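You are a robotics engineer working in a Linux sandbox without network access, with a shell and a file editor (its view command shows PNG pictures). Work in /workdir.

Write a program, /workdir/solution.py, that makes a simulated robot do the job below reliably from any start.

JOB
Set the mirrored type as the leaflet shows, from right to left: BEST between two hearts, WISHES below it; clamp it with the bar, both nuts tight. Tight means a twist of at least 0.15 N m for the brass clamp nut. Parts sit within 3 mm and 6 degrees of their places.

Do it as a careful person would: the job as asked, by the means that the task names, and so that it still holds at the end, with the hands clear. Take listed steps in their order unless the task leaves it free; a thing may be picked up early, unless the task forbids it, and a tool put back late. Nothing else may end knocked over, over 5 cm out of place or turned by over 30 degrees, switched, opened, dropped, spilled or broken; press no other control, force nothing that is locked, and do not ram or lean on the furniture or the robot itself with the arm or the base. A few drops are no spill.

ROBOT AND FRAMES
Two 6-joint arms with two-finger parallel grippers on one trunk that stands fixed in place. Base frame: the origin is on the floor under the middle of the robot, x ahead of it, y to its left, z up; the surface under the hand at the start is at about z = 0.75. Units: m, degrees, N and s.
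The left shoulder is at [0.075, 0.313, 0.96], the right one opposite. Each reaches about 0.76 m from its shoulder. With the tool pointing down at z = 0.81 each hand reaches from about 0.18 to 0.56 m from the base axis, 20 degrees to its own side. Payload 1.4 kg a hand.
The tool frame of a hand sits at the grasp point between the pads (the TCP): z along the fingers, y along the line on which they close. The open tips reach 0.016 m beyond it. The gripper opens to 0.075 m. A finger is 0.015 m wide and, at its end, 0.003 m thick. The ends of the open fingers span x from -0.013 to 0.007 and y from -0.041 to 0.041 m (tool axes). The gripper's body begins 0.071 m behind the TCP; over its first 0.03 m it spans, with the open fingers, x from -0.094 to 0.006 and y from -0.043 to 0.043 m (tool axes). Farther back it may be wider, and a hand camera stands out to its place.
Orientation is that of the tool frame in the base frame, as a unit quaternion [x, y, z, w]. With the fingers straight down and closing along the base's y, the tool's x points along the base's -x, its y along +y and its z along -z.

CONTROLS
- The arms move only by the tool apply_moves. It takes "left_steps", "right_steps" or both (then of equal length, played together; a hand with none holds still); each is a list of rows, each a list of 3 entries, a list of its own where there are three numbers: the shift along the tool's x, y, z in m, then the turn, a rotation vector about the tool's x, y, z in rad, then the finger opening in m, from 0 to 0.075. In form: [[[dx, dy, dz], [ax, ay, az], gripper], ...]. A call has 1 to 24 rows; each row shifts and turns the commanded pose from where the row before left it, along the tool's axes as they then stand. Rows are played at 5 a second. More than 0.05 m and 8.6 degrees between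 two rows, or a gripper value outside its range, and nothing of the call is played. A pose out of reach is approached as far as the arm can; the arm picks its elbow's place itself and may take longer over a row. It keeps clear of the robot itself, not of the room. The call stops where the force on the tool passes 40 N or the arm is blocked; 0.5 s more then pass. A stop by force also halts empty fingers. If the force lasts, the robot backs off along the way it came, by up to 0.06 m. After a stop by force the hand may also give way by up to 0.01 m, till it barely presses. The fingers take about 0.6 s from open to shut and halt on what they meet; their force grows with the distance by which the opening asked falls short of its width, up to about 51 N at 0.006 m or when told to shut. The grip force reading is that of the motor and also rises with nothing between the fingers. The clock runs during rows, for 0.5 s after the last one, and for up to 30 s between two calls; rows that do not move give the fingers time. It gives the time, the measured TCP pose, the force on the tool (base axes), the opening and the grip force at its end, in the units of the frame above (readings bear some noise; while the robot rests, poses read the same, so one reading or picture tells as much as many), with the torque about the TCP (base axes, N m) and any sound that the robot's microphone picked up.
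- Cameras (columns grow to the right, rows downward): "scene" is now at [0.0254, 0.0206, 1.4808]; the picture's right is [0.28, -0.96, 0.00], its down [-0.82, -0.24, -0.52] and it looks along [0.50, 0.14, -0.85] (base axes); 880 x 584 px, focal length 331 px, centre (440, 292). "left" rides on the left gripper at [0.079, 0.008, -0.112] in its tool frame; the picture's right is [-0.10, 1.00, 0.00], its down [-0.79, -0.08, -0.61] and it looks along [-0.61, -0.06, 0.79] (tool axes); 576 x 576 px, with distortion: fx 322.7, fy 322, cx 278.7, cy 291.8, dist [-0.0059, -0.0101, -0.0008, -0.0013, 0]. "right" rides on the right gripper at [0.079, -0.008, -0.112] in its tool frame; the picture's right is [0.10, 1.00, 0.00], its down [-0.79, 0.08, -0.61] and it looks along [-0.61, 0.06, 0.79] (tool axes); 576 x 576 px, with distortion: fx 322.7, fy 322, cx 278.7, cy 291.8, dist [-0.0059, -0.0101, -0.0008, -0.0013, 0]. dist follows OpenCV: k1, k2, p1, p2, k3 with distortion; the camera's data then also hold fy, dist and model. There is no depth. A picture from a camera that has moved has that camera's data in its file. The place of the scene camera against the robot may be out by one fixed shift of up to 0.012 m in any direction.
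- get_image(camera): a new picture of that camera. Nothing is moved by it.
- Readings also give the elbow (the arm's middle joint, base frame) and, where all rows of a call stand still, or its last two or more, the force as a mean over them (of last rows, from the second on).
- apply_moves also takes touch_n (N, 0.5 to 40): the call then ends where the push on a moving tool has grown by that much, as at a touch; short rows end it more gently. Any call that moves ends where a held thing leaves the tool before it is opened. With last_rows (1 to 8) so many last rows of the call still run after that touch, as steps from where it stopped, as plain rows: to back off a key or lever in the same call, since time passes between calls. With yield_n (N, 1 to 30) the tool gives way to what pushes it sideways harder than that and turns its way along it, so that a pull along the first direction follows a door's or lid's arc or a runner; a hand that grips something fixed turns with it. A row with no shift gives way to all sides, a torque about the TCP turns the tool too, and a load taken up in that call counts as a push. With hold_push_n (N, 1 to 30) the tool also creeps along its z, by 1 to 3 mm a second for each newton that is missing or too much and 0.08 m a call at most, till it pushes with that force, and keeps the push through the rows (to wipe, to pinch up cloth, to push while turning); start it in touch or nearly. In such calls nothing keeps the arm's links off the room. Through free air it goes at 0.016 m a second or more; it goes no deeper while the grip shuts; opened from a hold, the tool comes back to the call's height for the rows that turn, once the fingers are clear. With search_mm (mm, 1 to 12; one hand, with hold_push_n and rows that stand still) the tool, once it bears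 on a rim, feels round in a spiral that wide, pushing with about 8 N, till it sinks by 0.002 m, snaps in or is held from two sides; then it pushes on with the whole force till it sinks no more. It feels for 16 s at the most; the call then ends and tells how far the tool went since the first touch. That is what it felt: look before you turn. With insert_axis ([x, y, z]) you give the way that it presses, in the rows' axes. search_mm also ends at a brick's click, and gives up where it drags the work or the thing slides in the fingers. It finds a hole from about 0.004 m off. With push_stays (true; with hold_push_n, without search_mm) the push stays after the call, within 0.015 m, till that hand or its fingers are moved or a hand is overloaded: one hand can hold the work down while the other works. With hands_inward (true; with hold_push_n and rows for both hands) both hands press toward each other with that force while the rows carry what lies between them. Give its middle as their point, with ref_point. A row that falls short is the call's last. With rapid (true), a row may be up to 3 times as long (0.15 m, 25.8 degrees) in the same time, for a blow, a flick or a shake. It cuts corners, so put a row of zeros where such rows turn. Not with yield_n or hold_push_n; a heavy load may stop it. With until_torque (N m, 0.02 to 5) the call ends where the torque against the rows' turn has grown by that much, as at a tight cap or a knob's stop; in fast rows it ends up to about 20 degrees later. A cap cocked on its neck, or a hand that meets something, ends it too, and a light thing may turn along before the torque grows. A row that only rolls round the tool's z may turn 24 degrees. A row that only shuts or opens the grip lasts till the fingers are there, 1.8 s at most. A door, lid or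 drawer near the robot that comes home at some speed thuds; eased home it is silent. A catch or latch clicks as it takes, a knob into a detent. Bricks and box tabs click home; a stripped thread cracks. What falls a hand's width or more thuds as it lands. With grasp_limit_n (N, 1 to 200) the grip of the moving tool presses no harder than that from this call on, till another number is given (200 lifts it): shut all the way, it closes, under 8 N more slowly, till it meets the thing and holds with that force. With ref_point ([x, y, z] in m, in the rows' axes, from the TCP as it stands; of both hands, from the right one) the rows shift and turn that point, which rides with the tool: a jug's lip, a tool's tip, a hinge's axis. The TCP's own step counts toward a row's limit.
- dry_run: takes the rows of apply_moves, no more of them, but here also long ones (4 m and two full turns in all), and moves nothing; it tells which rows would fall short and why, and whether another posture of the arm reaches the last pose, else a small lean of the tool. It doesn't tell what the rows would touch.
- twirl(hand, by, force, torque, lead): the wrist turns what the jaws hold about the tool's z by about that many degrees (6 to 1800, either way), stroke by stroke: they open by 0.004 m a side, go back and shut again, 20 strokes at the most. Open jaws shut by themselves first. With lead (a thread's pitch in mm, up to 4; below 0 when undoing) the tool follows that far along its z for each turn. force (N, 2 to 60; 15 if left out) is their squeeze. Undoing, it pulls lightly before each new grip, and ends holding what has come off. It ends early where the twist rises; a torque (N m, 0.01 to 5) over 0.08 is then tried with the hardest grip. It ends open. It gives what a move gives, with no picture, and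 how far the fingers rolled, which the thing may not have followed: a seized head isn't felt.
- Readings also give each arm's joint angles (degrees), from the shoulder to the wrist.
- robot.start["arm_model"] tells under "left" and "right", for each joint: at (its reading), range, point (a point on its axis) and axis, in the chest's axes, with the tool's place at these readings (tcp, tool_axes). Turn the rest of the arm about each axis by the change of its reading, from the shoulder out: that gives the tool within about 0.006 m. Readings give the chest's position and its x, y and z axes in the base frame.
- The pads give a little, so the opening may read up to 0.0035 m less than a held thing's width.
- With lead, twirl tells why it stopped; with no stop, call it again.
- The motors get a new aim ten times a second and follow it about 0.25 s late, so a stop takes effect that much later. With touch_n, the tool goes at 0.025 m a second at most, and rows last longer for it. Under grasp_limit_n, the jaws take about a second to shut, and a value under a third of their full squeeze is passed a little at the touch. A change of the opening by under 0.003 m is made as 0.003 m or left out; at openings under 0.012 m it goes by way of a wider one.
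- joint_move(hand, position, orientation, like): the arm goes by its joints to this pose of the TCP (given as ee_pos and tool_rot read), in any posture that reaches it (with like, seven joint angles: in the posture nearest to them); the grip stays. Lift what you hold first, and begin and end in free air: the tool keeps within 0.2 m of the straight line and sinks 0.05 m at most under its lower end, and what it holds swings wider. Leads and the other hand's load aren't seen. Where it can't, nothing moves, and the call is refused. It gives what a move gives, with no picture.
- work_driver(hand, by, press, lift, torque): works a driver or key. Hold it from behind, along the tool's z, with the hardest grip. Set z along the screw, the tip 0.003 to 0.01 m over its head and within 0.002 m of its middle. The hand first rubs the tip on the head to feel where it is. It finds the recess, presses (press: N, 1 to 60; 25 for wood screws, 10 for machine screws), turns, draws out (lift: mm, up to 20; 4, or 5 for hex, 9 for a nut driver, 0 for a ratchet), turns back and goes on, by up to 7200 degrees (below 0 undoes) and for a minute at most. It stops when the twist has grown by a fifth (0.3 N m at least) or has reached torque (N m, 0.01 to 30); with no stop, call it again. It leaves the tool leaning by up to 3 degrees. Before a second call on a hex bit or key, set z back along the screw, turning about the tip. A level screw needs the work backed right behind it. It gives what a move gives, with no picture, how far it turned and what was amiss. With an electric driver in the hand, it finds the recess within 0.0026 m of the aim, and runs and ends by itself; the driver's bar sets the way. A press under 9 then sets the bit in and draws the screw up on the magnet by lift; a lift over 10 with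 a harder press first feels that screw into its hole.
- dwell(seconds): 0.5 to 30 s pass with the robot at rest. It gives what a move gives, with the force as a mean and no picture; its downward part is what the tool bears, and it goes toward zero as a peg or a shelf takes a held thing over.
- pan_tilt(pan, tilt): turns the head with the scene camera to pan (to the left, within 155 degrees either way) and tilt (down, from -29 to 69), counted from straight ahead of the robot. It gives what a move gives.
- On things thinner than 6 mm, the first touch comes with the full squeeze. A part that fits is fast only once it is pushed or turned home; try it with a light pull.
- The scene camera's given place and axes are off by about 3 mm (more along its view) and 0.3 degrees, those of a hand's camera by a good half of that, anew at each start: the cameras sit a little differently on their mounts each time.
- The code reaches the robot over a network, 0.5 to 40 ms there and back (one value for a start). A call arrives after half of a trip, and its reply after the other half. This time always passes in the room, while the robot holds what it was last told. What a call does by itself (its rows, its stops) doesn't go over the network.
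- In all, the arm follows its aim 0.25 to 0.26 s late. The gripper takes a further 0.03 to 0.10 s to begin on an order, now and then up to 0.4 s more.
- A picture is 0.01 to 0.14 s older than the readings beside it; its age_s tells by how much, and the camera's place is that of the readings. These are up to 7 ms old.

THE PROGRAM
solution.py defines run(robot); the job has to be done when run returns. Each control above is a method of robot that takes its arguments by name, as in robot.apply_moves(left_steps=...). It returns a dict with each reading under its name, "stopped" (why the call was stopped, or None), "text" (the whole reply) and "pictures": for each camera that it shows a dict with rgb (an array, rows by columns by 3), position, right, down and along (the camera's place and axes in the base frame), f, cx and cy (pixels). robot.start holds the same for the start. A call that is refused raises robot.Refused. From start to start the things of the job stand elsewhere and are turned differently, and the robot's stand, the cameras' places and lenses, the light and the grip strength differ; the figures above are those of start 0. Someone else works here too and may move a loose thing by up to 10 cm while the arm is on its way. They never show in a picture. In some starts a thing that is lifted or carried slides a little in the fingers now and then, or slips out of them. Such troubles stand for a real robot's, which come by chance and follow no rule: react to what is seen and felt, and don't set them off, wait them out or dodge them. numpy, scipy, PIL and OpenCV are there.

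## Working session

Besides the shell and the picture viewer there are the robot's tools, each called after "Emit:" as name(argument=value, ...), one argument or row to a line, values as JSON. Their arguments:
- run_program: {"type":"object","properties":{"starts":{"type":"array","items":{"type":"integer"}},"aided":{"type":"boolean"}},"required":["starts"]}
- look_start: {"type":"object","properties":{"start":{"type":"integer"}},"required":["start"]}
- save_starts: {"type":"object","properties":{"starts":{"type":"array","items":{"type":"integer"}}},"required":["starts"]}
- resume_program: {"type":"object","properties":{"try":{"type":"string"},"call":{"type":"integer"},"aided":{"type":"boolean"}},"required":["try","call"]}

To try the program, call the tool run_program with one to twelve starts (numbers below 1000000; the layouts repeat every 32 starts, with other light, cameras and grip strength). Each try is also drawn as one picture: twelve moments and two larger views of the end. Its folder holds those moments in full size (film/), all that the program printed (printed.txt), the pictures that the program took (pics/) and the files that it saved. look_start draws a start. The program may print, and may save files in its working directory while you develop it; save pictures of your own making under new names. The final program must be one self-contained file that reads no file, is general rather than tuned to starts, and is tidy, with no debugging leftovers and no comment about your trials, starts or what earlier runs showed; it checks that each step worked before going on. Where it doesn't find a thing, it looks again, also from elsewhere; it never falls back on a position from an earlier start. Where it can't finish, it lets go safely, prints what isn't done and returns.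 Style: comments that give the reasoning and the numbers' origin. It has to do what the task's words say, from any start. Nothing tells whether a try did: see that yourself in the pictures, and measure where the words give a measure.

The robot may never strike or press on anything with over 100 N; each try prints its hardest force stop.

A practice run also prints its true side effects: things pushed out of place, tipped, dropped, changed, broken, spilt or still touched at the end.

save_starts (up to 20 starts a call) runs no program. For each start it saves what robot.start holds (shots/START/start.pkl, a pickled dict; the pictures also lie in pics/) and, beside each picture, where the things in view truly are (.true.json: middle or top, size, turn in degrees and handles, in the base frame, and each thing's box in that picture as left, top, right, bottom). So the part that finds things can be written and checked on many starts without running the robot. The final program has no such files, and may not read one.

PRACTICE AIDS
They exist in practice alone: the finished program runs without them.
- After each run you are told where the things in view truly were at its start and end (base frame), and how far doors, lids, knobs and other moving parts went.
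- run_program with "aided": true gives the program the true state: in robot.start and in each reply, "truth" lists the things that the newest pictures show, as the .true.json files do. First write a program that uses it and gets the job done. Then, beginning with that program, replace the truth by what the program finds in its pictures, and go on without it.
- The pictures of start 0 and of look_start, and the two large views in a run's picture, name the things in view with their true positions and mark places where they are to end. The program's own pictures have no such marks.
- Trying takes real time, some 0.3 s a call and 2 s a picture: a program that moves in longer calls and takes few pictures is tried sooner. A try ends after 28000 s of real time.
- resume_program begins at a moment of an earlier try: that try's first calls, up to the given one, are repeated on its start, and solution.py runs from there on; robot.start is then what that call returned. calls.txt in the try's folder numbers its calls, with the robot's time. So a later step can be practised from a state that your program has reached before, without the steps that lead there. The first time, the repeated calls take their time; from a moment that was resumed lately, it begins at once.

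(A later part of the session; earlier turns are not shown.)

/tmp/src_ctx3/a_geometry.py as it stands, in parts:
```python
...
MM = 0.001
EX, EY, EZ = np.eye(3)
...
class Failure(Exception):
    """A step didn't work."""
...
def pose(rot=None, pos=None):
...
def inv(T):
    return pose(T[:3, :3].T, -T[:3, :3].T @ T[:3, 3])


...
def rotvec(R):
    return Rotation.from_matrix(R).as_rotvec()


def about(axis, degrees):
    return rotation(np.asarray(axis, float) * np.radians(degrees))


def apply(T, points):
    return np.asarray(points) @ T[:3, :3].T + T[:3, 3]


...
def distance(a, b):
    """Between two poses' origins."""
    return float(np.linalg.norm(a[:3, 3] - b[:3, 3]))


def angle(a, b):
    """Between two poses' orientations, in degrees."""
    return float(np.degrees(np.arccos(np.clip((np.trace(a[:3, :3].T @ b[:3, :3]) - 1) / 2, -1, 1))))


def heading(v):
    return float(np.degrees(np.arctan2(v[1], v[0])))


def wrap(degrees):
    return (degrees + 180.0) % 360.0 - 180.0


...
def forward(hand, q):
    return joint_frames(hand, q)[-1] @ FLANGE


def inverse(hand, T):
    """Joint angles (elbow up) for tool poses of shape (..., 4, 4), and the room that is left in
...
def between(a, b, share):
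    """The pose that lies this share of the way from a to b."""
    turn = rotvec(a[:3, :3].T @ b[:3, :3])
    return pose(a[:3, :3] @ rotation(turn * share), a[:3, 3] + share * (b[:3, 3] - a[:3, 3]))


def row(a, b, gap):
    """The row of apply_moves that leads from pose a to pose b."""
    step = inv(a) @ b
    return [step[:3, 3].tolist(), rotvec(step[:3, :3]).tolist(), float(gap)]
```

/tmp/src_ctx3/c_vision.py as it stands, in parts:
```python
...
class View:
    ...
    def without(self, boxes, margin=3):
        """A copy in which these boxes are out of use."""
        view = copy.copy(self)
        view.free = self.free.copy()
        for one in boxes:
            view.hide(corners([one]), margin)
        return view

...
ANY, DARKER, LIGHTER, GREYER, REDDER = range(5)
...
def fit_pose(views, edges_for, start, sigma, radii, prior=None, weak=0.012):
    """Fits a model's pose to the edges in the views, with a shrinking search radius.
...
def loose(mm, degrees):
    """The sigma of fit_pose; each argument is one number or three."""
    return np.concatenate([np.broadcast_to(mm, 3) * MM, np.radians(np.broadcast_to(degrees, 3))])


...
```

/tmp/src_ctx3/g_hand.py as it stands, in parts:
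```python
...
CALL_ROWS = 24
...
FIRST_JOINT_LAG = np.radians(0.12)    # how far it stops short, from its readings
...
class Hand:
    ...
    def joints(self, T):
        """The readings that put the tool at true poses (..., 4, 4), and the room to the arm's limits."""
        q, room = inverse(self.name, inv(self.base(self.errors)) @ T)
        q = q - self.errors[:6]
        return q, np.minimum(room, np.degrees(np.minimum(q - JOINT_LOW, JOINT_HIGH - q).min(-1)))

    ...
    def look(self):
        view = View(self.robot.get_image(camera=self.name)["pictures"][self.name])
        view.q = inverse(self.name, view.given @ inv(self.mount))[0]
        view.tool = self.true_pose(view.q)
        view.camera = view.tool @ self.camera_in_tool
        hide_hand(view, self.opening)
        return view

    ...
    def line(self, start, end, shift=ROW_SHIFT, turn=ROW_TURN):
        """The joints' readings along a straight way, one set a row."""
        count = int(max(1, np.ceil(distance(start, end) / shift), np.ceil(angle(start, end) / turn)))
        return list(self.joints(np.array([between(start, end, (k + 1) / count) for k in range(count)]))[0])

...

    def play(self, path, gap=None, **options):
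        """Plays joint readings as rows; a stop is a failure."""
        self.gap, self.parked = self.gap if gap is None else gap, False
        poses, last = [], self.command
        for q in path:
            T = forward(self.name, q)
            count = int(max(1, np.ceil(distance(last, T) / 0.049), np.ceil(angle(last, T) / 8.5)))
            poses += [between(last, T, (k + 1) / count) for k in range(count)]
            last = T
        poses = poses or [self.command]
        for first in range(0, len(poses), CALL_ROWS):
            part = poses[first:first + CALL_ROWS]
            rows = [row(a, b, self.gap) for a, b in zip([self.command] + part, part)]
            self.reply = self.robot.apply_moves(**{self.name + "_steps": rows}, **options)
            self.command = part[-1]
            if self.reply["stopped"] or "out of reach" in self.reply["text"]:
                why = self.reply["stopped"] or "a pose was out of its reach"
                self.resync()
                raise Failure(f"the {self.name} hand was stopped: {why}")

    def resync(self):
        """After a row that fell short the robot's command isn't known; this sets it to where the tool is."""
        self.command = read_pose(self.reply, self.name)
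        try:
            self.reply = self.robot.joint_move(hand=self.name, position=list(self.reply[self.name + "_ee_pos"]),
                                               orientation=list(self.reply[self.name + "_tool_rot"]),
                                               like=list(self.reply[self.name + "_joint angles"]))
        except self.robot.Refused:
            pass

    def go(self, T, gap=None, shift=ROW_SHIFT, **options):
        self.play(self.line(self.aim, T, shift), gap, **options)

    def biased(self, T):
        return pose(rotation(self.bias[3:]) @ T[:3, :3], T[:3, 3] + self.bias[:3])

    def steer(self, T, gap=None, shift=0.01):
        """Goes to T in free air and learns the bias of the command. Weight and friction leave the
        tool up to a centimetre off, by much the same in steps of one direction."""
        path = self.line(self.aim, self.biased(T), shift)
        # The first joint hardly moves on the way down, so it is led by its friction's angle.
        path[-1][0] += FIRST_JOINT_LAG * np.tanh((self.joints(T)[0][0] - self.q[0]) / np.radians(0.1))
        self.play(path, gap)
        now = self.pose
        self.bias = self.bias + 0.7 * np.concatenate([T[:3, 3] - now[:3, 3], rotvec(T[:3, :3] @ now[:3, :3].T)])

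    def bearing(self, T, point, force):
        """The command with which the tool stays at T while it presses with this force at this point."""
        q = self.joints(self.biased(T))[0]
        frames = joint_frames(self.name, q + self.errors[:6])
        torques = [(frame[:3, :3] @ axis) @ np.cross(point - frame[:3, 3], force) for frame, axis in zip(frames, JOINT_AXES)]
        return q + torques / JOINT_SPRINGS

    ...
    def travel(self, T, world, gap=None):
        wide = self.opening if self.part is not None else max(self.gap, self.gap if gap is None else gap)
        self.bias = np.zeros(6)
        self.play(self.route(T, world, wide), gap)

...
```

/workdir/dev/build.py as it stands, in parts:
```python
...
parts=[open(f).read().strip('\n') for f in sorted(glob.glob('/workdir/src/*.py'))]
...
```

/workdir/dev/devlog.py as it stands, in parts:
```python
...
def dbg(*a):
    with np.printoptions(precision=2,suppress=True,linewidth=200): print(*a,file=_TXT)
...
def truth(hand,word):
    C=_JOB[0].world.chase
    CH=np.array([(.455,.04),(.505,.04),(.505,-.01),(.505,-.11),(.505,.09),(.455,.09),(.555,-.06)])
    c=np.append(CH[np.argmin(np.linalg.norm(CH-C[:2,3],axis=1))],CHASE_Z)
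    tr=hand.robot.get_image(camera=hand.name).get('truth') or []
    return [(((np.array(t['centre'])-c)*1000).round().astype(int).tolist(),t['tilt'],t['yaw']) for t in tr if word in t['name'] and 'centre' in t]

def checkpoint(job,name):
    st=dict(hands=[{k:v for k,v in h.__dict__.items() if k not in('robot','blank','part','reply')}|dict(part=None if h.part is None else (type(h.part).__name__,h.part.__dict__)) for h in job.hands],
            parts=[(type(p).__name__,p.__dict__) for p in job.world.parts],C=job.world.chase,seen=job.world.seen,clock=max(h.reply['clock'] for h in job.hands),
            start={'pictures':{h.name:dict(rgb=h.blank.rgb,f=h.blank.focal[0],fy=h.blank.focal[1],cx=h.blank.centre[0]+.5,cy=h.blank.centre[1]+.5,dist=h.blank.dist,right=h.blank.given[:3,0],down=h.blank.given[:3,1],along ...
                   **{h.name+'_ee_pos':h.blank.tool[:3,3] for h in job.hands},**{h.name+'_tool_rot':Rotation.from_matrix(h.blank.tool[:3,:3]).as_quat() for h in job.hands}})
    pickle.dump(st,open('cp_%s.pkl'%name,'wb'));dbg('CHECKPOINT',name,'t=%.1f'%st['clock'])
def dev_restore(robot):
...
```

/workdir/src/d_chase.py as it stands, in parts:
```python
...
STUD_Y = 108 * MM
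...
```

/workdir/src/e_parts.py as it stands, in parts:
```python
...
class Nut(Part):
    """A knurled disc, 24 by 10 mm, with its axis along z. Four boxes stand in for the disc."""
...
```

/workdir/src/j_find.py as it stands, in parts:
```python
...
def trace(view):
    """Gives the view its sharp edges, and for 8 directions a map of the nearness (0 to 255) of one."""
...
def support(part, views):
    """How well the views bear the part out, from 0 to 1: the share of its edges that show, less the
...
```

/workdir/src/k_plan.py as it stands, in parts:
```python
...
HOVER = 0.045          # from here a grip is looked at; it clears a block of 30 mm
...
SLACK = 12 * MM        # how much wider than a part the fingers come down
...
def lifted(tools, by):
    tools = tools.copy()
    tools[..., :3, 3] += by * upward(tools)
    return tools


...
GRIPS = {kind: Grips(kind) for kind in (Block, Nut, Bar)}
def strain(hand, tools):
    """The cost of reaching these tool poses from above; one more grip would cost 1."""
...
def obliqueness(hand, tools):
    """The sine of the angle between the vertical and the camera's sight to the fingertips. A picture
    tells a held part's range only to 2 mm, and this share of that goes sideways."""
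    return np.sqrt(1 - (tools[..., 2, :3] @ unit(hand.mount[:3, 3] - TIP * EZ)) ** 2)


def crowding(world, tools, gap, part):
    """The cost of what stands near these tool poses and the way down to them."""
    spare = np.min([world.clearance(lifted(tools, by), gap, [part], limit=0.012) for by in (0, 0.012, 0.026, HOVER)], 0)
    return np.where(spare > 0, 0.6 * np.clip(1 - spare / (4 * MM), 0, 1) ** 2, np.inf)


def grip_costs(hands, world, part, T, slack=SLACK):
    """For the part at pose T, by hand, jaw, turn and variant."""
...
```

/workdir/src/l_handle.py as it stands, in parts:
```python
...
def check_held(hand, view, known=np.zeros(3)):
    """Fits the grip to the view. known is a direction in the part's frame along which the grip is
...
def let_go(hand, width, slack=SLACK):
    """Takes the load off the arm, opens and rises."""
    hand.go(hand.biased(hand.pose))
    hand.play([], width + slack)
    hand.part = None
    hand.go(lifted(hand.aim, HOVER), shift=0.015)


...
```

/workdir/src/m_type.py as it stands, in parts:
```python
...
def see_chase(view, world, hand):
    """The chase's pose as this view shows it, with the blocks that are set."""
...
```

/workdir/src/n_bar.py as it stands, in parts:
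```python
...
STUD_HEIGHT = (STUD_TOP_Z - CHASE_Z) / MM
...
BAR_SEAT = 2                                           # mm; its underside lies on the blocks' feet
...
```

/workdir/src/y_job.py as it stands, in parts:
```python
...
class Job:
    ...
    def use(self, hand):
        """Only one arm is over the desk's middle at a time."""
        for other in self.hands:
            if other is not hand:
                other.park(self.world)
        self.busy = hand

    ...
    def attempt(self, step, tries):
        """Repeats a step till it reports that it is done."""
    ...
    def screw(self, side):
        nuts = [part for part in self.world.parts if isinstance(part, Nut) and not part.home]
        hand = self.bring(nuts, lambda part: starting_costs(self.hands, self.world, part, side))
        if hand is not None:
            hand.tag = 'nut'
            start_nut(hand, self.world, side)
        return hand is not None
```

```bash
cd /workdir && cat src/n_bar.py src/y_job.py dev/devlog.py dev/x_main.py dev/x_bar.py dev/build.py
```

```text
# ---------------------------------------------------------------- the bar
# It is held near one end. That end's hole goes over its stud first, whose tapered tip finds it from
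# 1.7 mm off. As the bar is then levelled, the rows of type lead the other hole to its stud.

STUD_HEIGHT = (STUD_TOP_Z - CHASE_Z) / MM
NEAR_HOLE = np.array([0, STUD_Y / MM - BAR_GRIP, -4]) * MM
BAR_SEAT = 2                                           # mm; its underside lies on the blocks' feet


def spot_bar(view, world):
    """Where the head's camera may show the bar, a dark red strip: the pixels of its two ends."""
    outline = rectangle(11 * MM, 120 * MM, 0)
    edges = np.concatenate([edge_points(outline, kind, 10 * MM) for kind in (DARKER, REDDER)])
    guesses = [world.chase @ pose(about(EZ, yaw), [x, y, 0]) for x in (-0.14, -0.02, 0.1) for y in np.arange(-0.24, 0.25, 0.12)
               for yaw in range(0, 180, 3)]
    T = search_picture(view, guesses, 26, lambda eye: edges)[0]
    return view.project(apply(T, [[0, 0.12, 0], [0, -0.12, 0]]))


def bar_between(a, b):
    along = unit(a - b)
    across = unit(np.cross(along, EZ))
    return pose(np.stack([across, along, np.cross(across, along)], 1), (a + b) / 2 + along * BAR_GRIP * MM)


def fit_bar(views, world, starts):
    """The bar that fits these close views best, with its support as its merit."""
    views = [view.without([one for part in world.parts for one in part.boxes if one[0][2, 3] > starts[0][2, 3]]) for view in views]
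    for view in views:
        trace(view)
    bars = [Bar(T) for T in starts]
    for bar in bars:
        bar.pose = fit_pose(views, bar.edges, bar.pose, loose(8, 4), (10, 7, 5, 3, 2))[0]
    bar = max(bars, key=lambda bar: support(bar, views))
    bar.pose = slid(views, bar.pose, 40)
    bar.merit = refine(bar, views)
    # If it lies level, its height is known better from what it lies on: the rests, the board or the desk.
    ends = apply(bar.pose, [[0, 0, 0], OTHER_END[:3, 3]])
    for z in (CHASE_Z, BOARD_Z + 4 * MM, DESK_Z + 4 * MM):
        if np.abs(ends[:, 2] - z).max() < 4 * MM:
            bar.pose = bar_between(*(ends * [1, 1, 0] + z * EZ))
            bar.merit = refine(bar, views, loose((3, 3, 0.1), (0.05, 0.05, 2)))
    return bar


def over_studs(side, height, tilt=0.0, aside=(0, 0), twist=0.0):
    """The bar's pose in the chase's frame: the nearer hole so many mm over the chase's top and beside
    the stud on this side, and the far end raised by tilt degrees."""
    R = about(EZ, twist + 90 * (1 - side)) @ about(EX, -tilt)
    return pose(R, np.array([aside[0], side * STUD_Y / MM + aside[1], height]) * MM - R @ NEAR_HOLE)


def laying_costs(hands, world, bar):
    """Of each grip for laying the bar; the fingers turn it square, however tipped they came."""
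    seats = [world.chase @ over_studs(side, BAR_SEAT + 1) for side in (1, -1)]
    costs = np.min([grip_costs(hands, world, bar, T, 6 * MM) for T in seats], 0)
    costs += 1.5 * obliqueness(hands[0], seats[0] @ GRIPS[Bar].tools) ** 2
    return np.repeat(costs[..., ::len(Bar.tips)], len(Bar.tips), -1)


def lay_bar(hand, world):
    bar = hand.part
    side = min((1, -1), key=lambda s: strain(hand, (world.chase @ over_studs(s, BAR_SEAT) @ hand.grip)[None])[0])
    chase = world.seen

    def tool(*where):
        return chase @ over_studs(side, *where) @ hand.grip

    def pressing(push, *where):
        return hand.bearing(tool(*where), apply(chase @ over_studs(side, *where), NEAR_HOLE), -push * EZ)

    def hole_height():
        return apply(inv(chase) @ hand.pose @ inv(hand.grip), NEAR_HOLE)[2] / MM

    def note_(tag):
        rel = inv(chase) @ hand.pose @ inv(hand.grip)
        dbg('   ' + tag, (apply(rel, NEAR_HOLE) - [0, side * STUD_Y, 0]) * 1000, (apply(rel @ OTHER_END, NEAR_HOLE) + [0, side * STUD_Y, 0]) * 1000, np.degrees(rotvec(over_studs(side, 0)[:3, :3].T @ rel[:3, :3])), hand.opening, truth(hand, 'bar'))

    hand.travel(tool(STUD_HEIGHT + 22, 8), world)
    for aside in ((0, 0), (0, 0), (0, -2), (0, 2), (1.5, 0), (-1.5, 0)):
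        for height in (15, 9):
            hand.steer(tool(STUD_HEIGHT + height, 8, aside))
        view = hand.look()
        dbg('   held', check_held(hand, view))
        chase = see_chase(view, world, hand)
        hand.steer(tool(STUD_HEIGHT + 3, 8, aside))
        note_('hover')
        hand.play([pressing(push, height, 8, aside) for push, height in ((0, 22), (0, 20), (0.5, 18), (1, 17), (2, 16), (2, 16))])
        note_('land')
        if hole_height() < STUD_HEIGHT - 1.5:
            hand.play([pressing(2, height, tilt) for height, tilt in ((14, 7), (12, 6), (10, 5), (8, 4), (6, 3), (4, 2), (2, 1), (2, 0), (2, 0))])
            note_('level')
            hand.play([pressing(4, 2, tilt, (0, 0), twist) for tilt, twist in ((-1, 1.5), (-1, -1.5), (-1, 0), (0, 0), (0, 0))])
            note_('press')
            if hole_height() < BAR_SEAT + 5:
                break
        hand.go(hand.biased(tool(STUD_HEIGHT + 22, 8)), shift=0.01)
    else:
        raise Failure("the bar didn't go over its stud")
    hand.look()
    bar.pose, bar.home = world.chase @ over_studs(side, BAR_SEAT), True
    world.parts.append(bar)
    let_go(hand, hand.width, 6 * MM)
    hand.look()
    dbg('   end', truth(hand, 'bar'))
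# ---------------------------------------------------------------- the job

class Job:
    def __init__(self, robot):
        self.robot, self.world = robot, None
        self.hands = [Hand(robot, name) for name in HANDS]
        self.busy = None

    def use(self, hand):
        """Only one arm is over the desk's middle at a time."""
        for other in self.hands:
            if other is not hand:
                other.park(self.world)
        self.busy = hand

    def prepare(self):
        for hand in self.hands:
            hand.play(hand.swing(hand.q, hand.joints(hand.parking)[0]))
            hand.parked = True
        self.world = World(find_chase(self.robot))
        for hand in self.hands:
            self.use(hand)
            calibrate(hand, self.world)

    def look_at(self, spots, most):
        """Views of these spots, each taken with the arm on its side."""
        views, middle = [], self.world.chase[1, 3] / 2
        self.world.unseen = placed(self.world.chase, [box((-250, -420, -50), (190, 420, 22))])
        try:
            for hand in sorted(self.hands, key=lambda h: h.parked):
                own = spots[(spots[:, 1] - middle) * hand.side >= 0]
                if len(own) > 0.2 * len(spots):
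                    self.use(hand)
                    hand.tag = 'survey'
                    views += look_over(hand, self.world, own, most=most)
        finally:
            self.world.unseen = []
        return views

    def search(self, spots, most=12):
        found = discover(self.look_at(spots, most), self.world, spots)
        dbg('   found', [(p.name, '%.2f' % p.merit) for p in found])
        return found

    def search_desk(self):
        spots = desk_grid(self.world.chase, (-0.23, 0.16), (-0.39, 0.39))
        x, y, _ = apply(inv(self.world.chase), spots).T
        return self.search(spots[((x < 0.11) | (y < 0.17)) & ((np.abs(x) > 0.06) | (np.abs(y) > 0.13))])

    def search_near(self, point):
        """Someone may have moved a thing by 10 cm, and a dropped one rolls about as far."""
        x, y, _ = apply(inv(self.world.chase), point)
        return self.search(desk_grid(self.world.chase, (max(x - 0.12, -0.24), min(x + 0.12, 0.17)), (y - 0.12, y + 0.12)), most=5)

    def search_bar(self):
        """The head's camera shows roughly where it is, and a hand's camera how it lies."""
        for pan, tilt in HEAD_AIMS:
            self.use(None)
            self.robot.pan_tilt(pan=pan, tilt=tilt)
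            overview = View(self.robot.get_image(camera="scene")["pictures"]["scene"])
            ends = spot_bar(overview, self.world)
            # Each end may lie on the desk, on the board, on the rests or on the type.
            options = [[overview.on_plane(end, CHASE_Z + z * MM) for z in (0, -17, -8, 28)] for end in ends]
            bar = fit_bar(self.look_at(np.linspace(options[0][0], options[1][0], 9), 4), self.world,
                          [bar_between(a, b) for a, b in itertools.product(*options)])
            dbg('   bar %.2f' % bar.merit, (inv(self.world.chase) @ bar.pose)[:3, 3] * 1000, bar.pose[:3, 1], bar.pose[:3, 2])
            if bar.merit > 0.5:
                self.world.parts.append(bar)
                return bar
        raise Failure("the bar was not found")

    def recover(self, failure):
        """Frees the busy hand and finds out where the part in question is now."""
        hand, where = self.busy, None
        if isinstance(failure, Lost):
            self.world.parts.remove(failure.part)
            where = failure.part.pose[:3, 3]
        elif hand.part is not None and not hand.holding:
            hand.part, where = None, hand.pose[:3, 3]
        if hand.pose[2, 3] < CHASE_Z + 0.06:
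            hand.go(lifted(hand.aim, 0.03), shift=0.015)
        if hand.part is not None:
            put_down(set_aside(hand, self.world), self.world)
        if where is not None:
            hand.play([], 0.04)
            self.search_near(where)

    def attempt(self, step, tries):
        """Repeats a step till it reports that it is done."""
        failure = Failure("it took too many moves")
        for _ in range(tries):
            try:
                if step():
                    return
            except Changed as changed:
                dbg('   changed:', changed)
                failure = changed
            except Failure as error:
                failure = error
                for _ in range(3):
                    dbg('   FAIL:', error)
                    try:
                        self.recover(error)
                        break
                    except Failure as again:
                        error = again
        raise failure

    def bring(self, parts, homing):
        """Makes the best next move with one of these parts. Returns the hand if it now holds the part
        ready to go home, or None after a stopover."""
        moves = [(plan(self.hands, self.world, part, homing(part)), part) for part in parts]
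        move, part = min(moves, key=lambda m: m[0].cost + 10 * max(0.0, 0.65 - m[1].merit))
        if not np.isfinite(move.cost):
            raise Failure(f"there is no way to take the {part.name} home")
        C = self.world.chase
        dbg('##', part.name, move.hand.name, 'cost %.2f' % move.cost, 'at', ((inv(C) @ part.pose)[:3, 3] * 1000).round(), 'up', part.pose[2, :3], 'z', (part.pose @ move.grip)[2, :3], 'home' if move.stopover is None else ('stop', ((inv(C) @ move.stopover)[:2, 3] * 1000).round(), move.release[2, :3]), 't=%d' % max(h.reply['clock'] for h in self.hands))
        self.use(move.hand)
        move.hand.tag = 'take'
        take(move, self.world, part)
        dbg('   took %.2f' % part.merit, (inv(move.hand.grip) @ move.grip)[:3, 3] * 1000, '%.1f' % angle(move.hand.grip, move.grip), move.hand.opening)
        if move.stopover is None:
            return move.hand
        move.hand.tag = 'put'
        put_down(move, self.world)
        dbg('   put', part.name, '%.2f' % part.merit, (part.pose - move.stopover)[:3, 3] * 1000, '%.1f' % angle(part.pose, move.stopover))
        return None

    def clamp(self):
        """One move toward having the bar on its studs."""
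        bar = next(part for part in self.world.parts if isinstance(part, Bar))
        costs = []
        for _ in range(2):
            bar.pose = bar.pose @ OTHER_END
            costs.append((grip_costs(self.hands, self.world, bar, bar.pose) + laying_costs(self.hands, self.world, bar)).min())
        bar.pose = bar.pose @ OTHER_END if costs[0] < costs[1] else bar.pose
        hand = self.bring([bar], lambda part: laying_costs(self.hands, self.world, part))
        if hand is not None:
            hand.tag = 'bar'
            lay_bar(hand, self.world)
        return hand is not None

    def fill(self, k):
        """One move toward having pocket k filled. Unread blocks are stood up till the wanted one shows."""
        blocks = [part for part in self.world.parts if isinstance(part, Block) and not part.home]
        parts = [part for part in blocks if part.glyph == TEXT[k]] or [part for part in blocks if part.glyph is None]
        if not parts:
            if not self.search_desk():
                raise Failure(f"no {TEXT[k]} block was found")
            return False
        hand = self.bring(parts, lambda part: setting_costs(self.hands, self.world, part, k))
        if hand is not None:
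            hand.tag = 'set%d' % k
            set_block(hand, self.world, k)
            dbg('   SET', k, truth_of(hand, self.world.chase, k))
        return hand is not None

    def screw(self, side):
        nuts = [part for part in self.world.parts if isinstance(part, Nut) and not part.home]
        hand = self.bring(nuts, lambda part: starting_costs(self.hands, self.world, part, side))
        if hand is not None:
            hand.tag = 'nut'
            start_nut(hand, self.world, side)
        return hand is not None
import pickle, builtins
_LOG=[];_JOB=[]
_TXT=open('dev.txt','w',buffering=1)
def dbg(*a):
    with np.printoptions(precision=2,suppress=True,linewidth=200): print(*a,file=_TXT)
_look=Hand.look
def _logged_look(self,*a,**k):
    v=_look(self,*a,**k)
    v.index=len(_LOG)
    rec=dict(hand=self.name,camera=v.camera.copy(),tool=v.tool.copy(),given=v.given,q=v.q,gap=self.opening,errors=self.errors.copy(),mount=self.mount,focal=v.focal,centre=v.centre,dist=v.dist,tag=getattr(self,'tag',''),clock=self.reply['clock'],truth=self.reply.get('truth'))
    if _JOB: rec['parts']=[(type(p).__name__,p.pose.copy(),p.glyph) for p in _JOB[0].world.parts]+([(type(self.part).__name__,v.tool@inv(self.grip),self.part.glyph)] if self.part is not None else [])
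    if _JOB: rec['seen']=_JOB[0].world.seen
    rec['grip']=self.grip if self.part is not None else None;rec['width']=self.width
    _LOG.append(rec)
    rec['png']=cv2.imencode('.png',v.rgb[...,::-1],[cv2.IMWRITE_PNG_COMPRESSION,1])[1]
    with open('views.pkl','ab') as f: pickle.dump(rec,f)
    rec.pop('png')
    return v
Hand.look=_logged_look
import os
def dev_job(robot):
    job=Job(robot);H,C=dev_setup(robot,{h.name:h for h in job.hands});job.world=World(C);_JOB.append(job)
    return job
def dev_setup(robot,H=None):
    """calibration cached per start"""
    key='/workdir/dev/cache/%s.pkl'%'_'.join('%.4f'%x for x in list(robot.start['pictures']['left']['position'])+list(robot.start['pictures']['scene']['position']))
    H=H or {n:Hand(robot,n) for n in HANDS}
    for h in H.values(): h.play(h.swing(h.q,h.joints(h.parking)[0]));h.parked=True
    if os.path.exists(key):
        C,st=pickle.load(open(key,'rb'))
        for n in HANDS: H[n].errors,H[n].samples=st[n];H[n].margin=TRAVEL_MARGIN
    else:
        C=find_chase(robot)
        for h in H.values(): h.tag='calib'; calibrate(h,World(C)); h.park(World(C)); h.tag=''; dbg(h.name,len(h.samples),np.degrees(h.errors[:6]),h.errors[6:9]*1000,np.degrees(h.errors[9:12]),h.errors[12:15]*1000)
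        pickle.dump((C,{n:(H[n].errors,H[n].samples) for n in HANDS}),open('cache_'+os.path.basename(key),'wb'))
    pickle.dump(dict(C=C),open('C.pkl','wb'))
    return H,C
_play=Hand.play
def _logged_play(self,*a,**k):
    r=_play(self,*a,**k)
    with open('moves.pkl','ab') as f: pickle.dump(dict(hand=self.name,q=self.q,cmd=inverse(self.name,self.command)[0],F=self.reply[self.name+'_ft_force'],M=self.reply[self.name+'_ft_torque'],stopped=r,tag=getattr(self,'tag',''),clock=self.reply['clock'],gap=self.opening),f)
    return r
Hand.play=_logged_play

def truth_of(hand,C,k):
    CH=np.array([(.455,.04),(.505,.04),(.505,-.01),(.505,-.11),(.505,.09),(.455,.09),(.555,-.06)])
    c=CH[np.argmin(np.linalg.norm(CH-C[:2,3],axis=1))]
    P=np.append(c,.780)+POCKETS[k]
    tr=hand.robot.get_image(camera=hand.name).get('truth') or []
    tr=[t for t in tr if 'block' in t['name'] and 'centre' in t and np.linalg.norm(np.array(t['centre'])-P)<.015]
    return [(t['name'].split()[-3],((np.array(t['centre'])-P)*1000).round().astype(int).tolist(),t['tilt'],t['yaw']) for t in tr]
def note(hand,tag,chase,k):
    rel=inv(chase)@hand.pose@inv(hand.grip)
    dbg('   '+tag.ljust(6),((apply(rel,CORNER)-POCKETS[k]-CORNER*[1,1,0])*1000).round(1),'rot',np.degrees(rotvec(rel[:3,:3])).round(1))

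import types
def dev_resume_old(robot,run):
    """state at the end of a run without checkpoints"""
    R=[]
    with open(f'/workdir/runs/{run}/views.pkl','rb') as f:
        while True:
            try: r=pickle.load(f);r.pop('png');R.append(r)
            except EOFError: break
    st=pickle.load(open('/workdir/shots/%d/start.pkl'%(int(run.split('start')[1])%32),'rb'))
    job=Job(types.SimpleNamespace(start=st));job.robot=robot
    C=pickle.load(open(f'/workdir/runs/{run}/C.pkl','rb'))['C'];W=job.world=World(C);W.seen=R[-1]['seen']
    pickle.dump(dict(C=C),open('C.pkl','wb'))
    for h in job.hands:
        h.robot=robot;h.reply=robot.start;h.errors=[r for r in R if r['hand']==h.name][-1]['errors'];h.margin=TRAVEL_MARGIN;h.resync();h.parked=True
    for kind,T,glyph in R[-1]['parts']:
        p=globals()[kind](T);p.glyph=glyph
        for k in range(12):
            if distance(T,C@seat(k))<.006: p.pose,p.home,p.pocket=C@seat(k),True,k
        W.parts.append(p)
    _JOB.append(job);return job
def which_start(robot,runs):
    for run in runs:
        last=None
        with open(f'/workdir/runs/{run}/moves.pkl','rb') as f:
            while True:
                try: last=pickle.load(f)
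                except EOFError: break
        if abs(last['clock']-robot.start['clock'])<.3: return run
def truth(hand,word):
    C=_JOB[0].world.chase
    CH=np.array([(.455,.04),(.505,.04),(.505,-.01),(.505,-.11),(.505,.09),(.455,.09),(.555,-.06)])
    c=np.append(CH[np.argmin(np.linalg.norm(CH-C[:2,3],axis=1))],CHASE_Z)
    tr=hand.robot.get_image(camera=hand.name).get('truth') or []
    return [(((np.array(t['centre'])-c)*1000).round().astype(int).tolist(),t['tilt'],t['yaw']) for t in tr if word in t['name'] and 'centre' in t]

def checkpoint(job,name):
    st=dict(hands=[{k:v for k,v in h.__dict__.items() if k not in('robot','blank','part','reply')}|dict(part=None if h.part is None else (type(h.part).__name__,h.part.__dict__)) for h in job.hands],
            parts=[(type(p).__name__,p.__dict__) for p in job.world.parts],C=job.world.chase,seen=job.world.seen,clock=max(h.reply['clock'] for h in job.hands),
            start={'pictures':{h.name:dict(rgb=h.blank.rgb,f=h.blank.focal[0],fy=h.blank.focal[1],cx=h.blank.centre[0]+.5,cy=h.blank.centre[1]+.5,dist=h.blank.dist,right=h.blank.given[:3,0],down=h.blank.given[:3,1],along=h.blank.given[:3,2],position=h.blank.given[:3,3]) for h in job.hands},
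                   **{h.name+'_ee_pos':h.blank.tool[:3,3] for h in job.hands},**{h.name+'_tool_rot':Rotation.from_matrix(h.blank.tool[:3,:3]).as_quat() for h in job.hands}})
    pickle.dump(st,open('cp_%s.pkl'%name,'wb'));dbg('CHECKPOINT',name,'t=%.1f'%st['clock'])
def dev_restore(robot):
    import glob
    best=None
    for f in sorted(glob.glob('/workdir/runs/*/cp_*.pkl')):
        st=pickle.load(open(f,'rb'))
        if abs(st['clock']-robot.start['clock'])<.3 and all(np.linalg.norm(h['command'][:3,3]-robot.start[h['name']+'_ee_pos'])<.02 for h in st['hands']): best=st;dbg('restored',f)
    st=best;job=Job(types.SimpleNamespace(start=st['start']));job.robot=robot
    def mk(kind,d):
        p=globals()[kind](None);p.__dict__.update(d);return p
    W=job.world=World(st['C']);W.seen=st['seen'];W.parts=[mk(*p) for p in st['parts']]
    pickle.dump(dict(C=st['C']),open('C.pkl','wb'))
    for h,d in zip(job.hands,st['hands']):
        h.__dict__.update(d);h.robot=robot;h.reply=robot.start;h.part=None if d['part'] is None else mk(*d['part'])
        if not h.parked: job.busy=h
    _JOB.append(job);return job
def run(robot):
    job=dev_job(robot);W=job.world
    W.behind+=placed(W.chase,[box((84,-122,-20),(108,122,8))])
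    try:
        job.search_desk()
        for k in range(12): job.attempt(lambda: job.fill(k),14)
        for h in job.hands: h.park(W)
        dbg('DONE')
    except Failure as e: dbg('GAVE UP',e)
def run(robot):
    job=dev_resume_old(robot,which_start(robot,['017_start0','017_start2']));W=job.world
    job.search_bar()
    job.attempt(job.clamp,1)
    checkpoint(job,'bar')
    job.attempt(lambda: job.screw(-1),3)
    checkpoint(job,'nut')
"""build.py [test.py]: joins src/*.py (and a test file that overrides run) into solution.py"""
import sys,glob
parts=[open(f).read().strip('\n') for f in sorted(glob.glob('/workdir/src/*.py'))]
for f in sys.argv[1:]: parts.append(open(f).read().strip('\n'))
src='\n\n\n'.join(parts)+'\n'
compile(src,'solution.py','exec')
open('/workdir/solution.py','w').write(src)
```

```bash
cd /workdir
python3 - <<'E'
import pickle,numpy as np
R=[]
with open('runs/022_start0/views.pkl','rb') as f:
    while True:
        try: r=pickle.load(f);r.pop('png');R.append(r)
        except EOFError: break
print(len(R))
for t in R[-1]['truth']:
    if 'nut' in t['name'] or 'bar' in t['name'] or 'chase' in t['name']: print(t)
print([t for t in R[-1]['truth'] if 'centre' not in t])
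E
ls runs/022_start0 runs/022_start0/film; cat runs/022_start0/printed.txt | head
```

```text
18
{'name': 'clamp bar', 'centre': [0.455, 0.041, 0.779], 'size': [0.24, 0.02, 0.008], 'yaw': -90.0, 'tilt': 2, 'foot_top_z': [0.771, 0.787]}
{'name': 'brass clamp nut', 'centre': [0.498, -0.151, 0.764], 'size': [0.024, 0.024, 0.01], 'yaw': 17.0, 'tilt': 0, 'foot_top_z': [0.759, 0.769]}
{'name': 'brass clamp nut', 'centre': [0.454, -0.067, 0.785], 'size': [0.024, 0.024, 0.01], 'yaw': -157.0, 'tilt': 0, 'foot_top_z': [0.779, 0.79]}
{'name': 'steel type chase', 'centre': [0.454, 0.041, 0.775], 'size': [0.25, 0.09, 0.033], 'yaw': -90.0, 'tilt': 0, 'foot_top_z': [0.759, 0.792]}
[]
runs/022_start0:
C.pkl
calls.txt
dev.txt
film
film.png
moves.pkl
pics
printed.txt
solution.py
views.pkl

runs/022_start0/film:
00_759s.png
01_800s.png
02_800s.png
03_842s.png
04_888s.png
05_888s.png
06_936s.png
07_936s.png
08_988s.png
09_1041s.png
10_1041s.png
11_1082s.png
Traceback (most recent call last):
  File "solution.py", line 2177, in run
    tighten(hand,W,nut,grip,length,18)
    ~~~~~~~^^^^^^^^^^^^^^^^^^^^^^^^^^^
  File "solution.py", line 1883, in tighten
    hand.play([hand.bearing(tool(turn), tool(turn)[:3, 3], -1.5 * EZ) for turn in list(turns[1:]) + [length]])
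```

View /workdir/runs/022_start0/film.png

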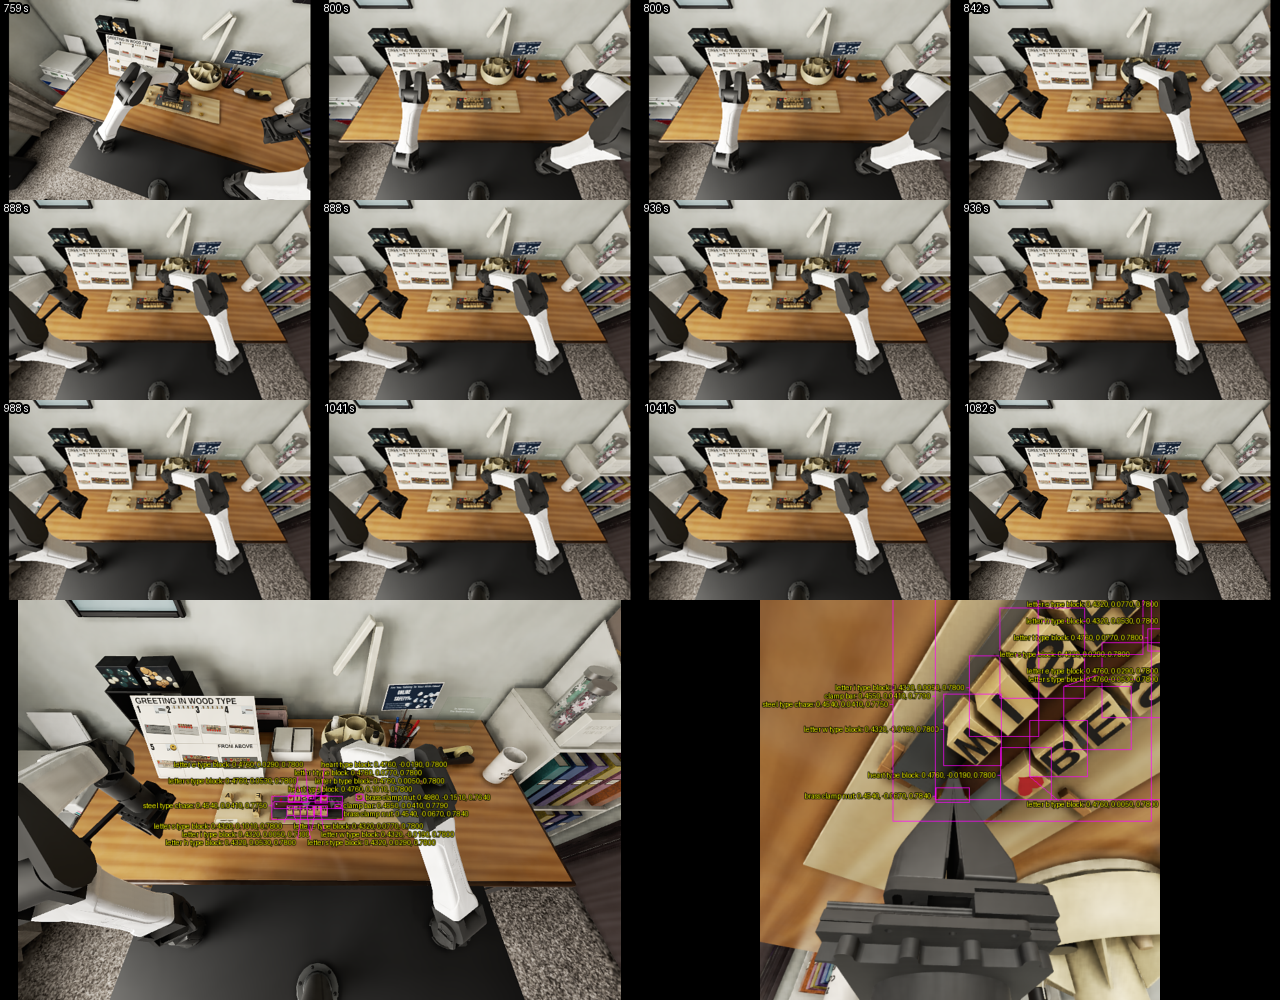

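```bash
cd /workdir && cp -r src /tmp/src_ctx4 && python3 - <<'E'
import re
p='src/g_hand.py';s=open(p).read()
old=s[s.index('    def play(self'):s.index('    def resync')]
new='''    def play(self, path, gap=None, grip_first=False, **options):
        """Plays joint readings as rows. Returns whether a stop on torque ended them; other stops are failures."""
        self.gap, self.parked = self.gap if gap is None else gap, False
        poses, last = [self.command] * grip_first, self.command
        for q in path:
            T = forward(self.name, q)
            count = int(max(1, np.ceil(distance(last, T) / 0.049), np.ceil(angle(last, T) / 8.5)))
            poses += [between(last, T, (k + 1) / count) for k in range(count)]
            last = T
        poses = poses or [self.command]
        for first in range(0, len(poses), CALL_ROWS):
            part = poses[first:first + CALL_ROWS]
            rows = [row(a, b, self.gap) for a, b in zip([self.command] + part, part)]
            self.reply = self.robot.apply_moves(**{self.name + "_steps": rows}, **options)
            self.command = part[-1]
            if self.reply["stopped"] or "out of reach" in self.reply["text"]:
                why = self.reply["stopped"] or "a pose was out of its reach"
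                dbg('   STOP', why, self.reply[self.name + '_ft_torque'])
                self.resync()
                if "until_torque" in options and "left the tool" not in why:
                    return True
                # A part that has just been let go may still be reported as leaving the fingers.
                if "left the tool" in why and self.part is None and self.gap > 0:
                    return self.play(path[np.argmin([np.abs(q - self.q).max() for q in path]):] if len(path) else [])
                raise Failure(f"the {self.name} hand was stopped: {why}")
        return False

'''
s=s.replace(old,new)
old=s[s.index('    def steer(self'):s.index('        # The first joint hardly')]
new='''    def steer(self, T, gap=None, shift=0.01, by_way_of=()):
        """Goes to T in free air and learns the bias of the command. Weight and friction leave the
        tool up to a centimetre off, by much the same in steps of one direction."""
        stops = [self.aim] + [self.biased(stop) for stop in (*by_way_of, T)]
        path = [q for a, b in zip(stops, stops[1:]) for q in self.line(a, b, shift)]
'''
s=s.replace(old,new)
s=s.replace('''        path[-1][0] += FIRST_JOINT_LAG * np.tanh((self.joints(T)[0][0] - self.q[0]) / np.radians(0.1))
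        self.play(path, gap)
''','''        if not by_way_of:
            path[-1][0] += FIRST_JOINT_LAG * np.tanh((self.joints(T)[0][0] - self.q[0]) / np.radians(0.1))
        self.play(path, gap, grip_first=bool(by_way_of))
''')
open(p,'w').write(s)
p='src/a_geometry.py';s=open(p).read()
s=s.replace("return [step[:3, 3].tolist(), rotvec(step[:3, :3]).tolist(), float(gap)]","return [step[:3, 3].round(12).tolist(), rotvec(step[:3, :3]).round(12).tolist(), float(gap)]")
open(p,'w').write(s)
p='src/n_bar.py';s=open(p).read()
s=s.replace("BAR_SEAT = 2                                           # mm","BAR_SEAT = 2.5                                         # mm")
open(p,'w').write(s)
E
cat > src/o_nuts.py <<'E'
# ---------------------------------------------------------------- the nuts
# A hand that points straight down hardly reaches the studs, so it may lean, and it turns the nut in
# strokes round the stud's axis rather than round its own. Heights are those of a nut's middle.

NUT_START = STUD_HEIGHT + 5      # mm; it lies on the stud's tip
NUT_CAUGHT = 20.7                # the tip has centred it, and it lies on the thread's first turn
NUT_SEAT = BAR_SEAT + 8 + 5      # it lies on the bar
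PITCH = 1.0                      # mm a turn
NUT_WIDTH = 24 * MM
JAW_STEP = 15                    # degrees between a nut's jaws
FLIP = pose(about(EX, 180))


def on_stud(side, height, yaw=0.0, aside=(0, 0)):
    return pose(about(EZ, yaw), np.array([aside[0], side * STUD_Y / MM + aside[1], height]) * MM)


def strokes(costs):
    """From costs by hand and heading, those of clockwise strokes by length (1 to 10 steps), hand and first heading."""
    worst = np.maximum.accumulate([np.roll(costs, step, 1) for step in range(11)])[1:]
    return worst + (3.0 / np.arange(1, 11)).reshape(-1, *[1] * costs.ndim)


def arc(start, end):
    """The turns of a stroke's rows, the first being that of its beginning."""
    return np.linspace(start, end, int(abs(end - start) / 7.6) + 2)


def starting_costs(hands, world, nut, side):
    """Of each grip for putting the nut on the stud and giving it a first stroke, either face up."""
    options = []
    for flip in (np.eye(4), FLIP):
        T = world.chase @ on_stud(side, NUT_CAUGHT) @ flip
        costs = grip_costs(hands, world, nut, T) + 1.5 * obliqueness(hands[0], T @ GRIPS[Nut].tools) ** 2
        options.append(strokes(costs).min((0, 2), keepdims=True)[0] + 0 * GRIPS[Nut].widths[:, None, None])
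    return np.min(options, 0)


def start_nut(hand, world, side):
    """Turning backward, the nut wanders on the stud's tip till it drops over it."""
    nut = hand.part
    if hand.grip[2, 2] > 0:
        hand.grip = FLIP @ hand.grip
    tools = np.array([world.chase @ on_stud(side, NUT_CAUGHT, yaw) @ hand.grip for yaw in range(0, 360, JAW_STEP)])
    costs = strokes((strain(hand, tools) + crowding(world, tools, hand.width + SLACK, nut))[None])[:, 0]
    if not np.isfinite(costs.min()):
        raise Failure("there is no room to put the nut on")
    steps, first = np.unravel_index(costs.argmin(), costs.shape)
    first, length = first * JAW_STEP, (steps + 1) * JAW_STEP
    dbg('   first stroke', first, length, costs.min())
    chase = world.seen

    def tool(height, turn, aside=(0, 0)):
        return chase @ on_stud(side, height, first - turn, aside) @ hand.grip

    def pressing(push, *where):
        return hand.bearing(tool(*where), apply(chase, [0, side * STUD_Y, STUD_HEIGHT * MM]), -push * EZ)

    def caught():
        return (inv(chase) @ hand.pose @ inv(hand.grip))[2, 3] / MM < (NUT_START + NUT_CAUGHT) / 2

    def note_(tag):
        rel = inv(chase) @ hand.pose @ inv(hand.grip)
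        dbg('   ' + tag, (rel[:3, 3] - [0, side * STUD_Y, 0]) * 1000, rel[:3, 2], '%.1f' % heading(rel[:3, 0]), hand.opening, hand.reply[hand.name + '_ft_torque'], truth(hand, 'nut'), hand.reply.get('sound'))

    hand.travel(tool(NUT_START + 25, length), world)
    for aside in ((0, 0), (0, 0), (2, 0), (-2, 0), (0, 2), (0, -2)):
        for height in (16, 9):
            hand.steer(tool(NUT_START + height, length, aside))
        view = hand.look()
        dbg('   held', check_held(hand, view))
        chase = see_chase(view, world, hand)
        hand.steer(tool(NUT_START + 3, length, aside))
        note_('hover')
        hand.play([pressing(push, NUT_START + height, length, aside) for height, push in ((1, 0), (-1, 0), (-2, 1), (-3, 2), (-3, 2.5))])
        note_('land')
        hand.play([pressing(2.5, NUT_START - 3, turn, aside) for turn in arc(length, 0)[1:]])
        note_('back')
        early = caught()
        hand.play([pressing(2.5, NUT_CAUGHT if early else NUT_START - 3, turn, aside) for turn in arc(0, length)[1:]])
        note_('forth')
        if caught():
            break
        hand.go(hand.biased(tool(NUT_START + 25, length)), shift=0.01)
    else:
        raise Failure("the nut didn't go onto its stud")
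    nut.side, nut.height, nut.home = side, NUT_CAUGHT - PITCH * length / 360, True
    nut.pose = world.chase @ on_stud(side, nut.height)
    world.parts.append(nut)
    let_go(hand, hand.width)
    hand.look()
    note_('free')


def see_nut(view, world, chase, nut):
    """The height (mm) of a nut on its stud, and the support."""
    view = view.without([one for part in world.parts if isinstance(part, Block) for one in part.boxes])
    trace(view)
    trial = Nut(None)
    trial.fine = trial.coarse = Nut.fine[Nut.fine[:, 6] == ANY]      # the stud fills its hole
    fits = []
    for height in np.arange(NUT_SEAT, NUT_START, 2.5):
        trial.pose = chase @ on_stud(nut.side, height)
        trial.pose = fit_pose([view], trial.edges, trial.pose, loose((0.3, 0.3, 3), 0.3), (4, 3, 2))[0]
        fits.append((support(trial, [view]), (inv(chase) @ trial.pose)[2, 3] / MM))
    return max(fits)[::-1]


def choose_strokes(hands, world, nut):
    """The hand, its grip at a stroke's beginning, and the stroke's length in degrees."""
    costs = strokes(grip_costs(hands, world, nut, world.chase @ on_stud(nut.side, NUT_CAUGHT)))
    if not np.isfinite(costs.min()):
        raise Failure("there is no room to turn the nut")
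    steps, h, j, k, v = np.unravel_index(costs.argmin(), costs.shape)
    return hands[h], GRIPS[Nut].tools[j, k, v], (steps + 1) * JAW_STEP


def turn_nut(hand, world, nut, grip, length, down_to=None):
    chase, gap = world.seen, NUT_WIDTH + SLACK + 2 * MM

    def tool(turn, lift=0.0):
        return chase @ on_stud(nut.side, max(nut.height, NUT_SEAT) + lift, -turn) @ grip

    def pressing(turn):
        return hand.bearing(tool(turn), tool(turn)[:3, 3], -1.5 * EZ)

    def turned():
        return wrap(-heading((inv(chase) @ hand.pose @ inv(grip))[:3, 0]) - length / 2) + length / 2

    def note_(tag):
        dbg('   ' + tag, '%.1f' % turned(), ((inv(chase) @ hand.pose @ inv(grip))[:3, 3] * 1000 - [0, nut.side * 108, nut.height]), 'dq', np.degrees(hand.q - inverse(hand.name, hand.command)[0]), 'M', hand.reply[hand.name + '_ft_torque'], hand.reply[hand.name + '_gripper_force'], hand.opening, [t for t in truth(hand, 'clamp') if abs(t[0][1] - 108 * nut.side) < 9 or abs(t[0][1]) < 9], hand.reply.get('sound'))

    hand.travel(tool(0, 30), world, gap)
    for lift in (15, 6):
        hand.steer(tool(0, lift))
    for n in range(30):
        if n % 4 == 0:
            view = hand.look()
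            chase = see_chase(view, world, hand)
            dbg('   seen', see_nut(view, world, chase, nut), nut.height)
            hand.steer(tool(0))
        end = length if down_to is None else min(length, (nut.height - down_to) / PITCH * 360)
        stopped = hand.play([pressing(turn) for turn in arc(0, end)[1:]], 0.0, grip_first=True, grasp_limit_n=25, until_torque=0.1)
        end = turned()
        nut.height -= PITCH * end / 360
        note_('stroke %d %.2f' % (n, nut.height))
        if stopped:
            hand.steer(tool(0), gap, by_way_of=[tool(turn, 4) for turn in arc(end, 0)])
            hand.play([], 0.0, grasp_limit_n=200)
            note_('hard')
            for turn in np.arange(0, 30, 1.5):
                hand.play([pressing(turn)])
                note_('probe %.1f' % turn)
                if abs(hand.reply[hand.name + '_ft_torque'][2]) > 0.55:
                    break
            hand.play([pressing(turned())])
            note_('relaxed')
            break
        if down_to is not None and nut.height < down_to + 0.05:
            break
        hand.steer(tool(0), gap, by_way_of=[tool(turn, 4) for turn in arc(end, 0)])
    hand.play([], gap, grasp_limit_n=200)
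    hand.go(lifted(hand.aim, HOVER), shift=0.015)
    note_('end')
E
cat > dev/x_nut.py <<'E'
def run(robot):
    job=dev_restore(robot);W=job.world
    nut=[p for p in W.parts if isinstance(p,Nut) and hasattr(p,'side')][0];nut.home=True;nut.height=20.35
    def turn(nut,down=None):
        hand,grip,length=choose_strokes(job.hands,W,nut);dbg('TURN',hand.name,length,grip[:3,2],grip[:3,3]*1000)
        job.use(hand);hand.tag='turn'
        turn_nut(hand,W,nut,grip,length,down)
    turn(nut,NUT_SEAT+.4)
    checkpoint(job,'down1')
    job.attempt(lambda: job.screw(1),5)
    checkpoint(job,'nut2')
    other=[p for p in W.parts if isinstance(p,Nut) and p is not nut][0]
    turn(other)
    checkpoint(job,'tight2')
    turn(nut)
    checkpoint(job,'tight1')
E
sed -i 's/stopped=r,/stopped=self.reply["stopped"],/' dev/devlog.py && python3 dev/build.py dev/devlog.py dev/x_nut.py
```

```text
(no output)
```

Emit:
resume_program(
  try="021_start0",
  call=748,
  aided=true,
)

```text
start 0: the program crashed; ended at 1038 s after 91 calls; force stops 0; side effects: none; picture: runs/023_start0/film.png
truly, at the start (base frame, m): heart type block middle [0.367, 0.367, 0.76], turned 137.0 degrees; letter b type block middle [0.557, -0.202, 0.774], turned 0.0 degrees; letter e type block middle [0.519, 0.284, 0.774], turned 43.0 degrees; letter s type block middle [0.357, -0.13, 0.765], turned -133.0 degrees; letter t type block middle [0.448, 0.399, 0.76], turned -176.0 degrees; heart type block middle [0.254, -0.139, 0.765], turned -60.0 degrees; letter w type block middle [0.567, 0.391, 0.76], turned 109.0 degrees; letter i type block middle [0.439, -0.214, 0.774], turned -100.0 degrees; letter s type block middle [0.394, -0.264, 0.774], turned 16.0 degrees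; letter h type block middle [0.451, -0.287, 0.774], turned 69.0 degrees; letter e type block middle [0.549, 0.22, 0.774], turned -90.0 degrees; letter s type block middle [0.364, 0.301, 0.76], turned -14.0 degrees; clamp bar middle [0.551, 0.04, 0.771], turned -90.0 degrees; brass clamp nut middle [0.499, -0.152, 0.764], turned 17.0 degrees; brass clamp nut middle [0.424, -0.169, 0.764], turned -164.0 degrees; letter a type block middle [0.489, 0.33, 0.774], turned -90.0 degrees
truly, at the end (base frame, m): heart type block middle [0.476, 0.101, 0.78], turned -89.0 degrees; letter b type block middle [0.476, 0.005, 0.78], turned -91.0 degrees; letter e type block middle [0.432, 0.077, 0.78], turned -90.0 degrees; letter s type block middle [0.476, 0.053, 0.78], turned -90.0 degrees; letter t type block middle [0.476, 0.077, 0.78], turned -90.0 degrees; heart type block middle [0.476, -0.019, 0.78], turned -90.0 degrees; letter w type block middle [0.432, -0.019, 0.78], turned -90.0 degrees; letter i type block middle [0.432, 0.005, 0.78], turned -90.0 degrees; letter s type block middle [0.432, 0.029, 0.78], turned -90.0 degrees; letter h type block middle [0.432, 0.053, 0.78], turned -90.0 degrees; letter e type block middle [0.476, 0.029, 0.78], turned -90.0 degrees; letter s type block middle [0.432, 0.101, 0.78], turned -90.0 degrees; clamp bar middle [0.454, 0.042, 0.777], turned -90.0 degrees; brass clamp nut middle [0.454, 0.149, 0.791], turned -169.0 degrees; brass clamp nut middle [0.454, -0.067, 0.787], turned 0.0 degrees; letter n type block middle [0.428, 0.221, 0.774], turned -90.0 degrees
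Traceback (most recent call last):
  File "solution.py", line 2233, in run
    turn(other)
    ~~~~^^^^^^^
  File "solution.py", line 2225, in turn
    hand,grip,length=choose_strokes(job.hands,W,nut);dbg('TURN',hand.name,length,grip[:3,2],grip[:3,3]*1000)
                     ~~~~~~~~~~~~~~^^^^^^^^^^^^^^^^^
  File "solution.py", line 1886, in choose_strokes
    costs = strokes(grip_costs(hands, world, nut, world.chase @ on_stud(nut.side, NUT_CAUGHT)))
                                                                        ^^^^^^^^
AttributeError: 'Nut' object has no attribute 'side'. Did you mean: 'asides'?
```

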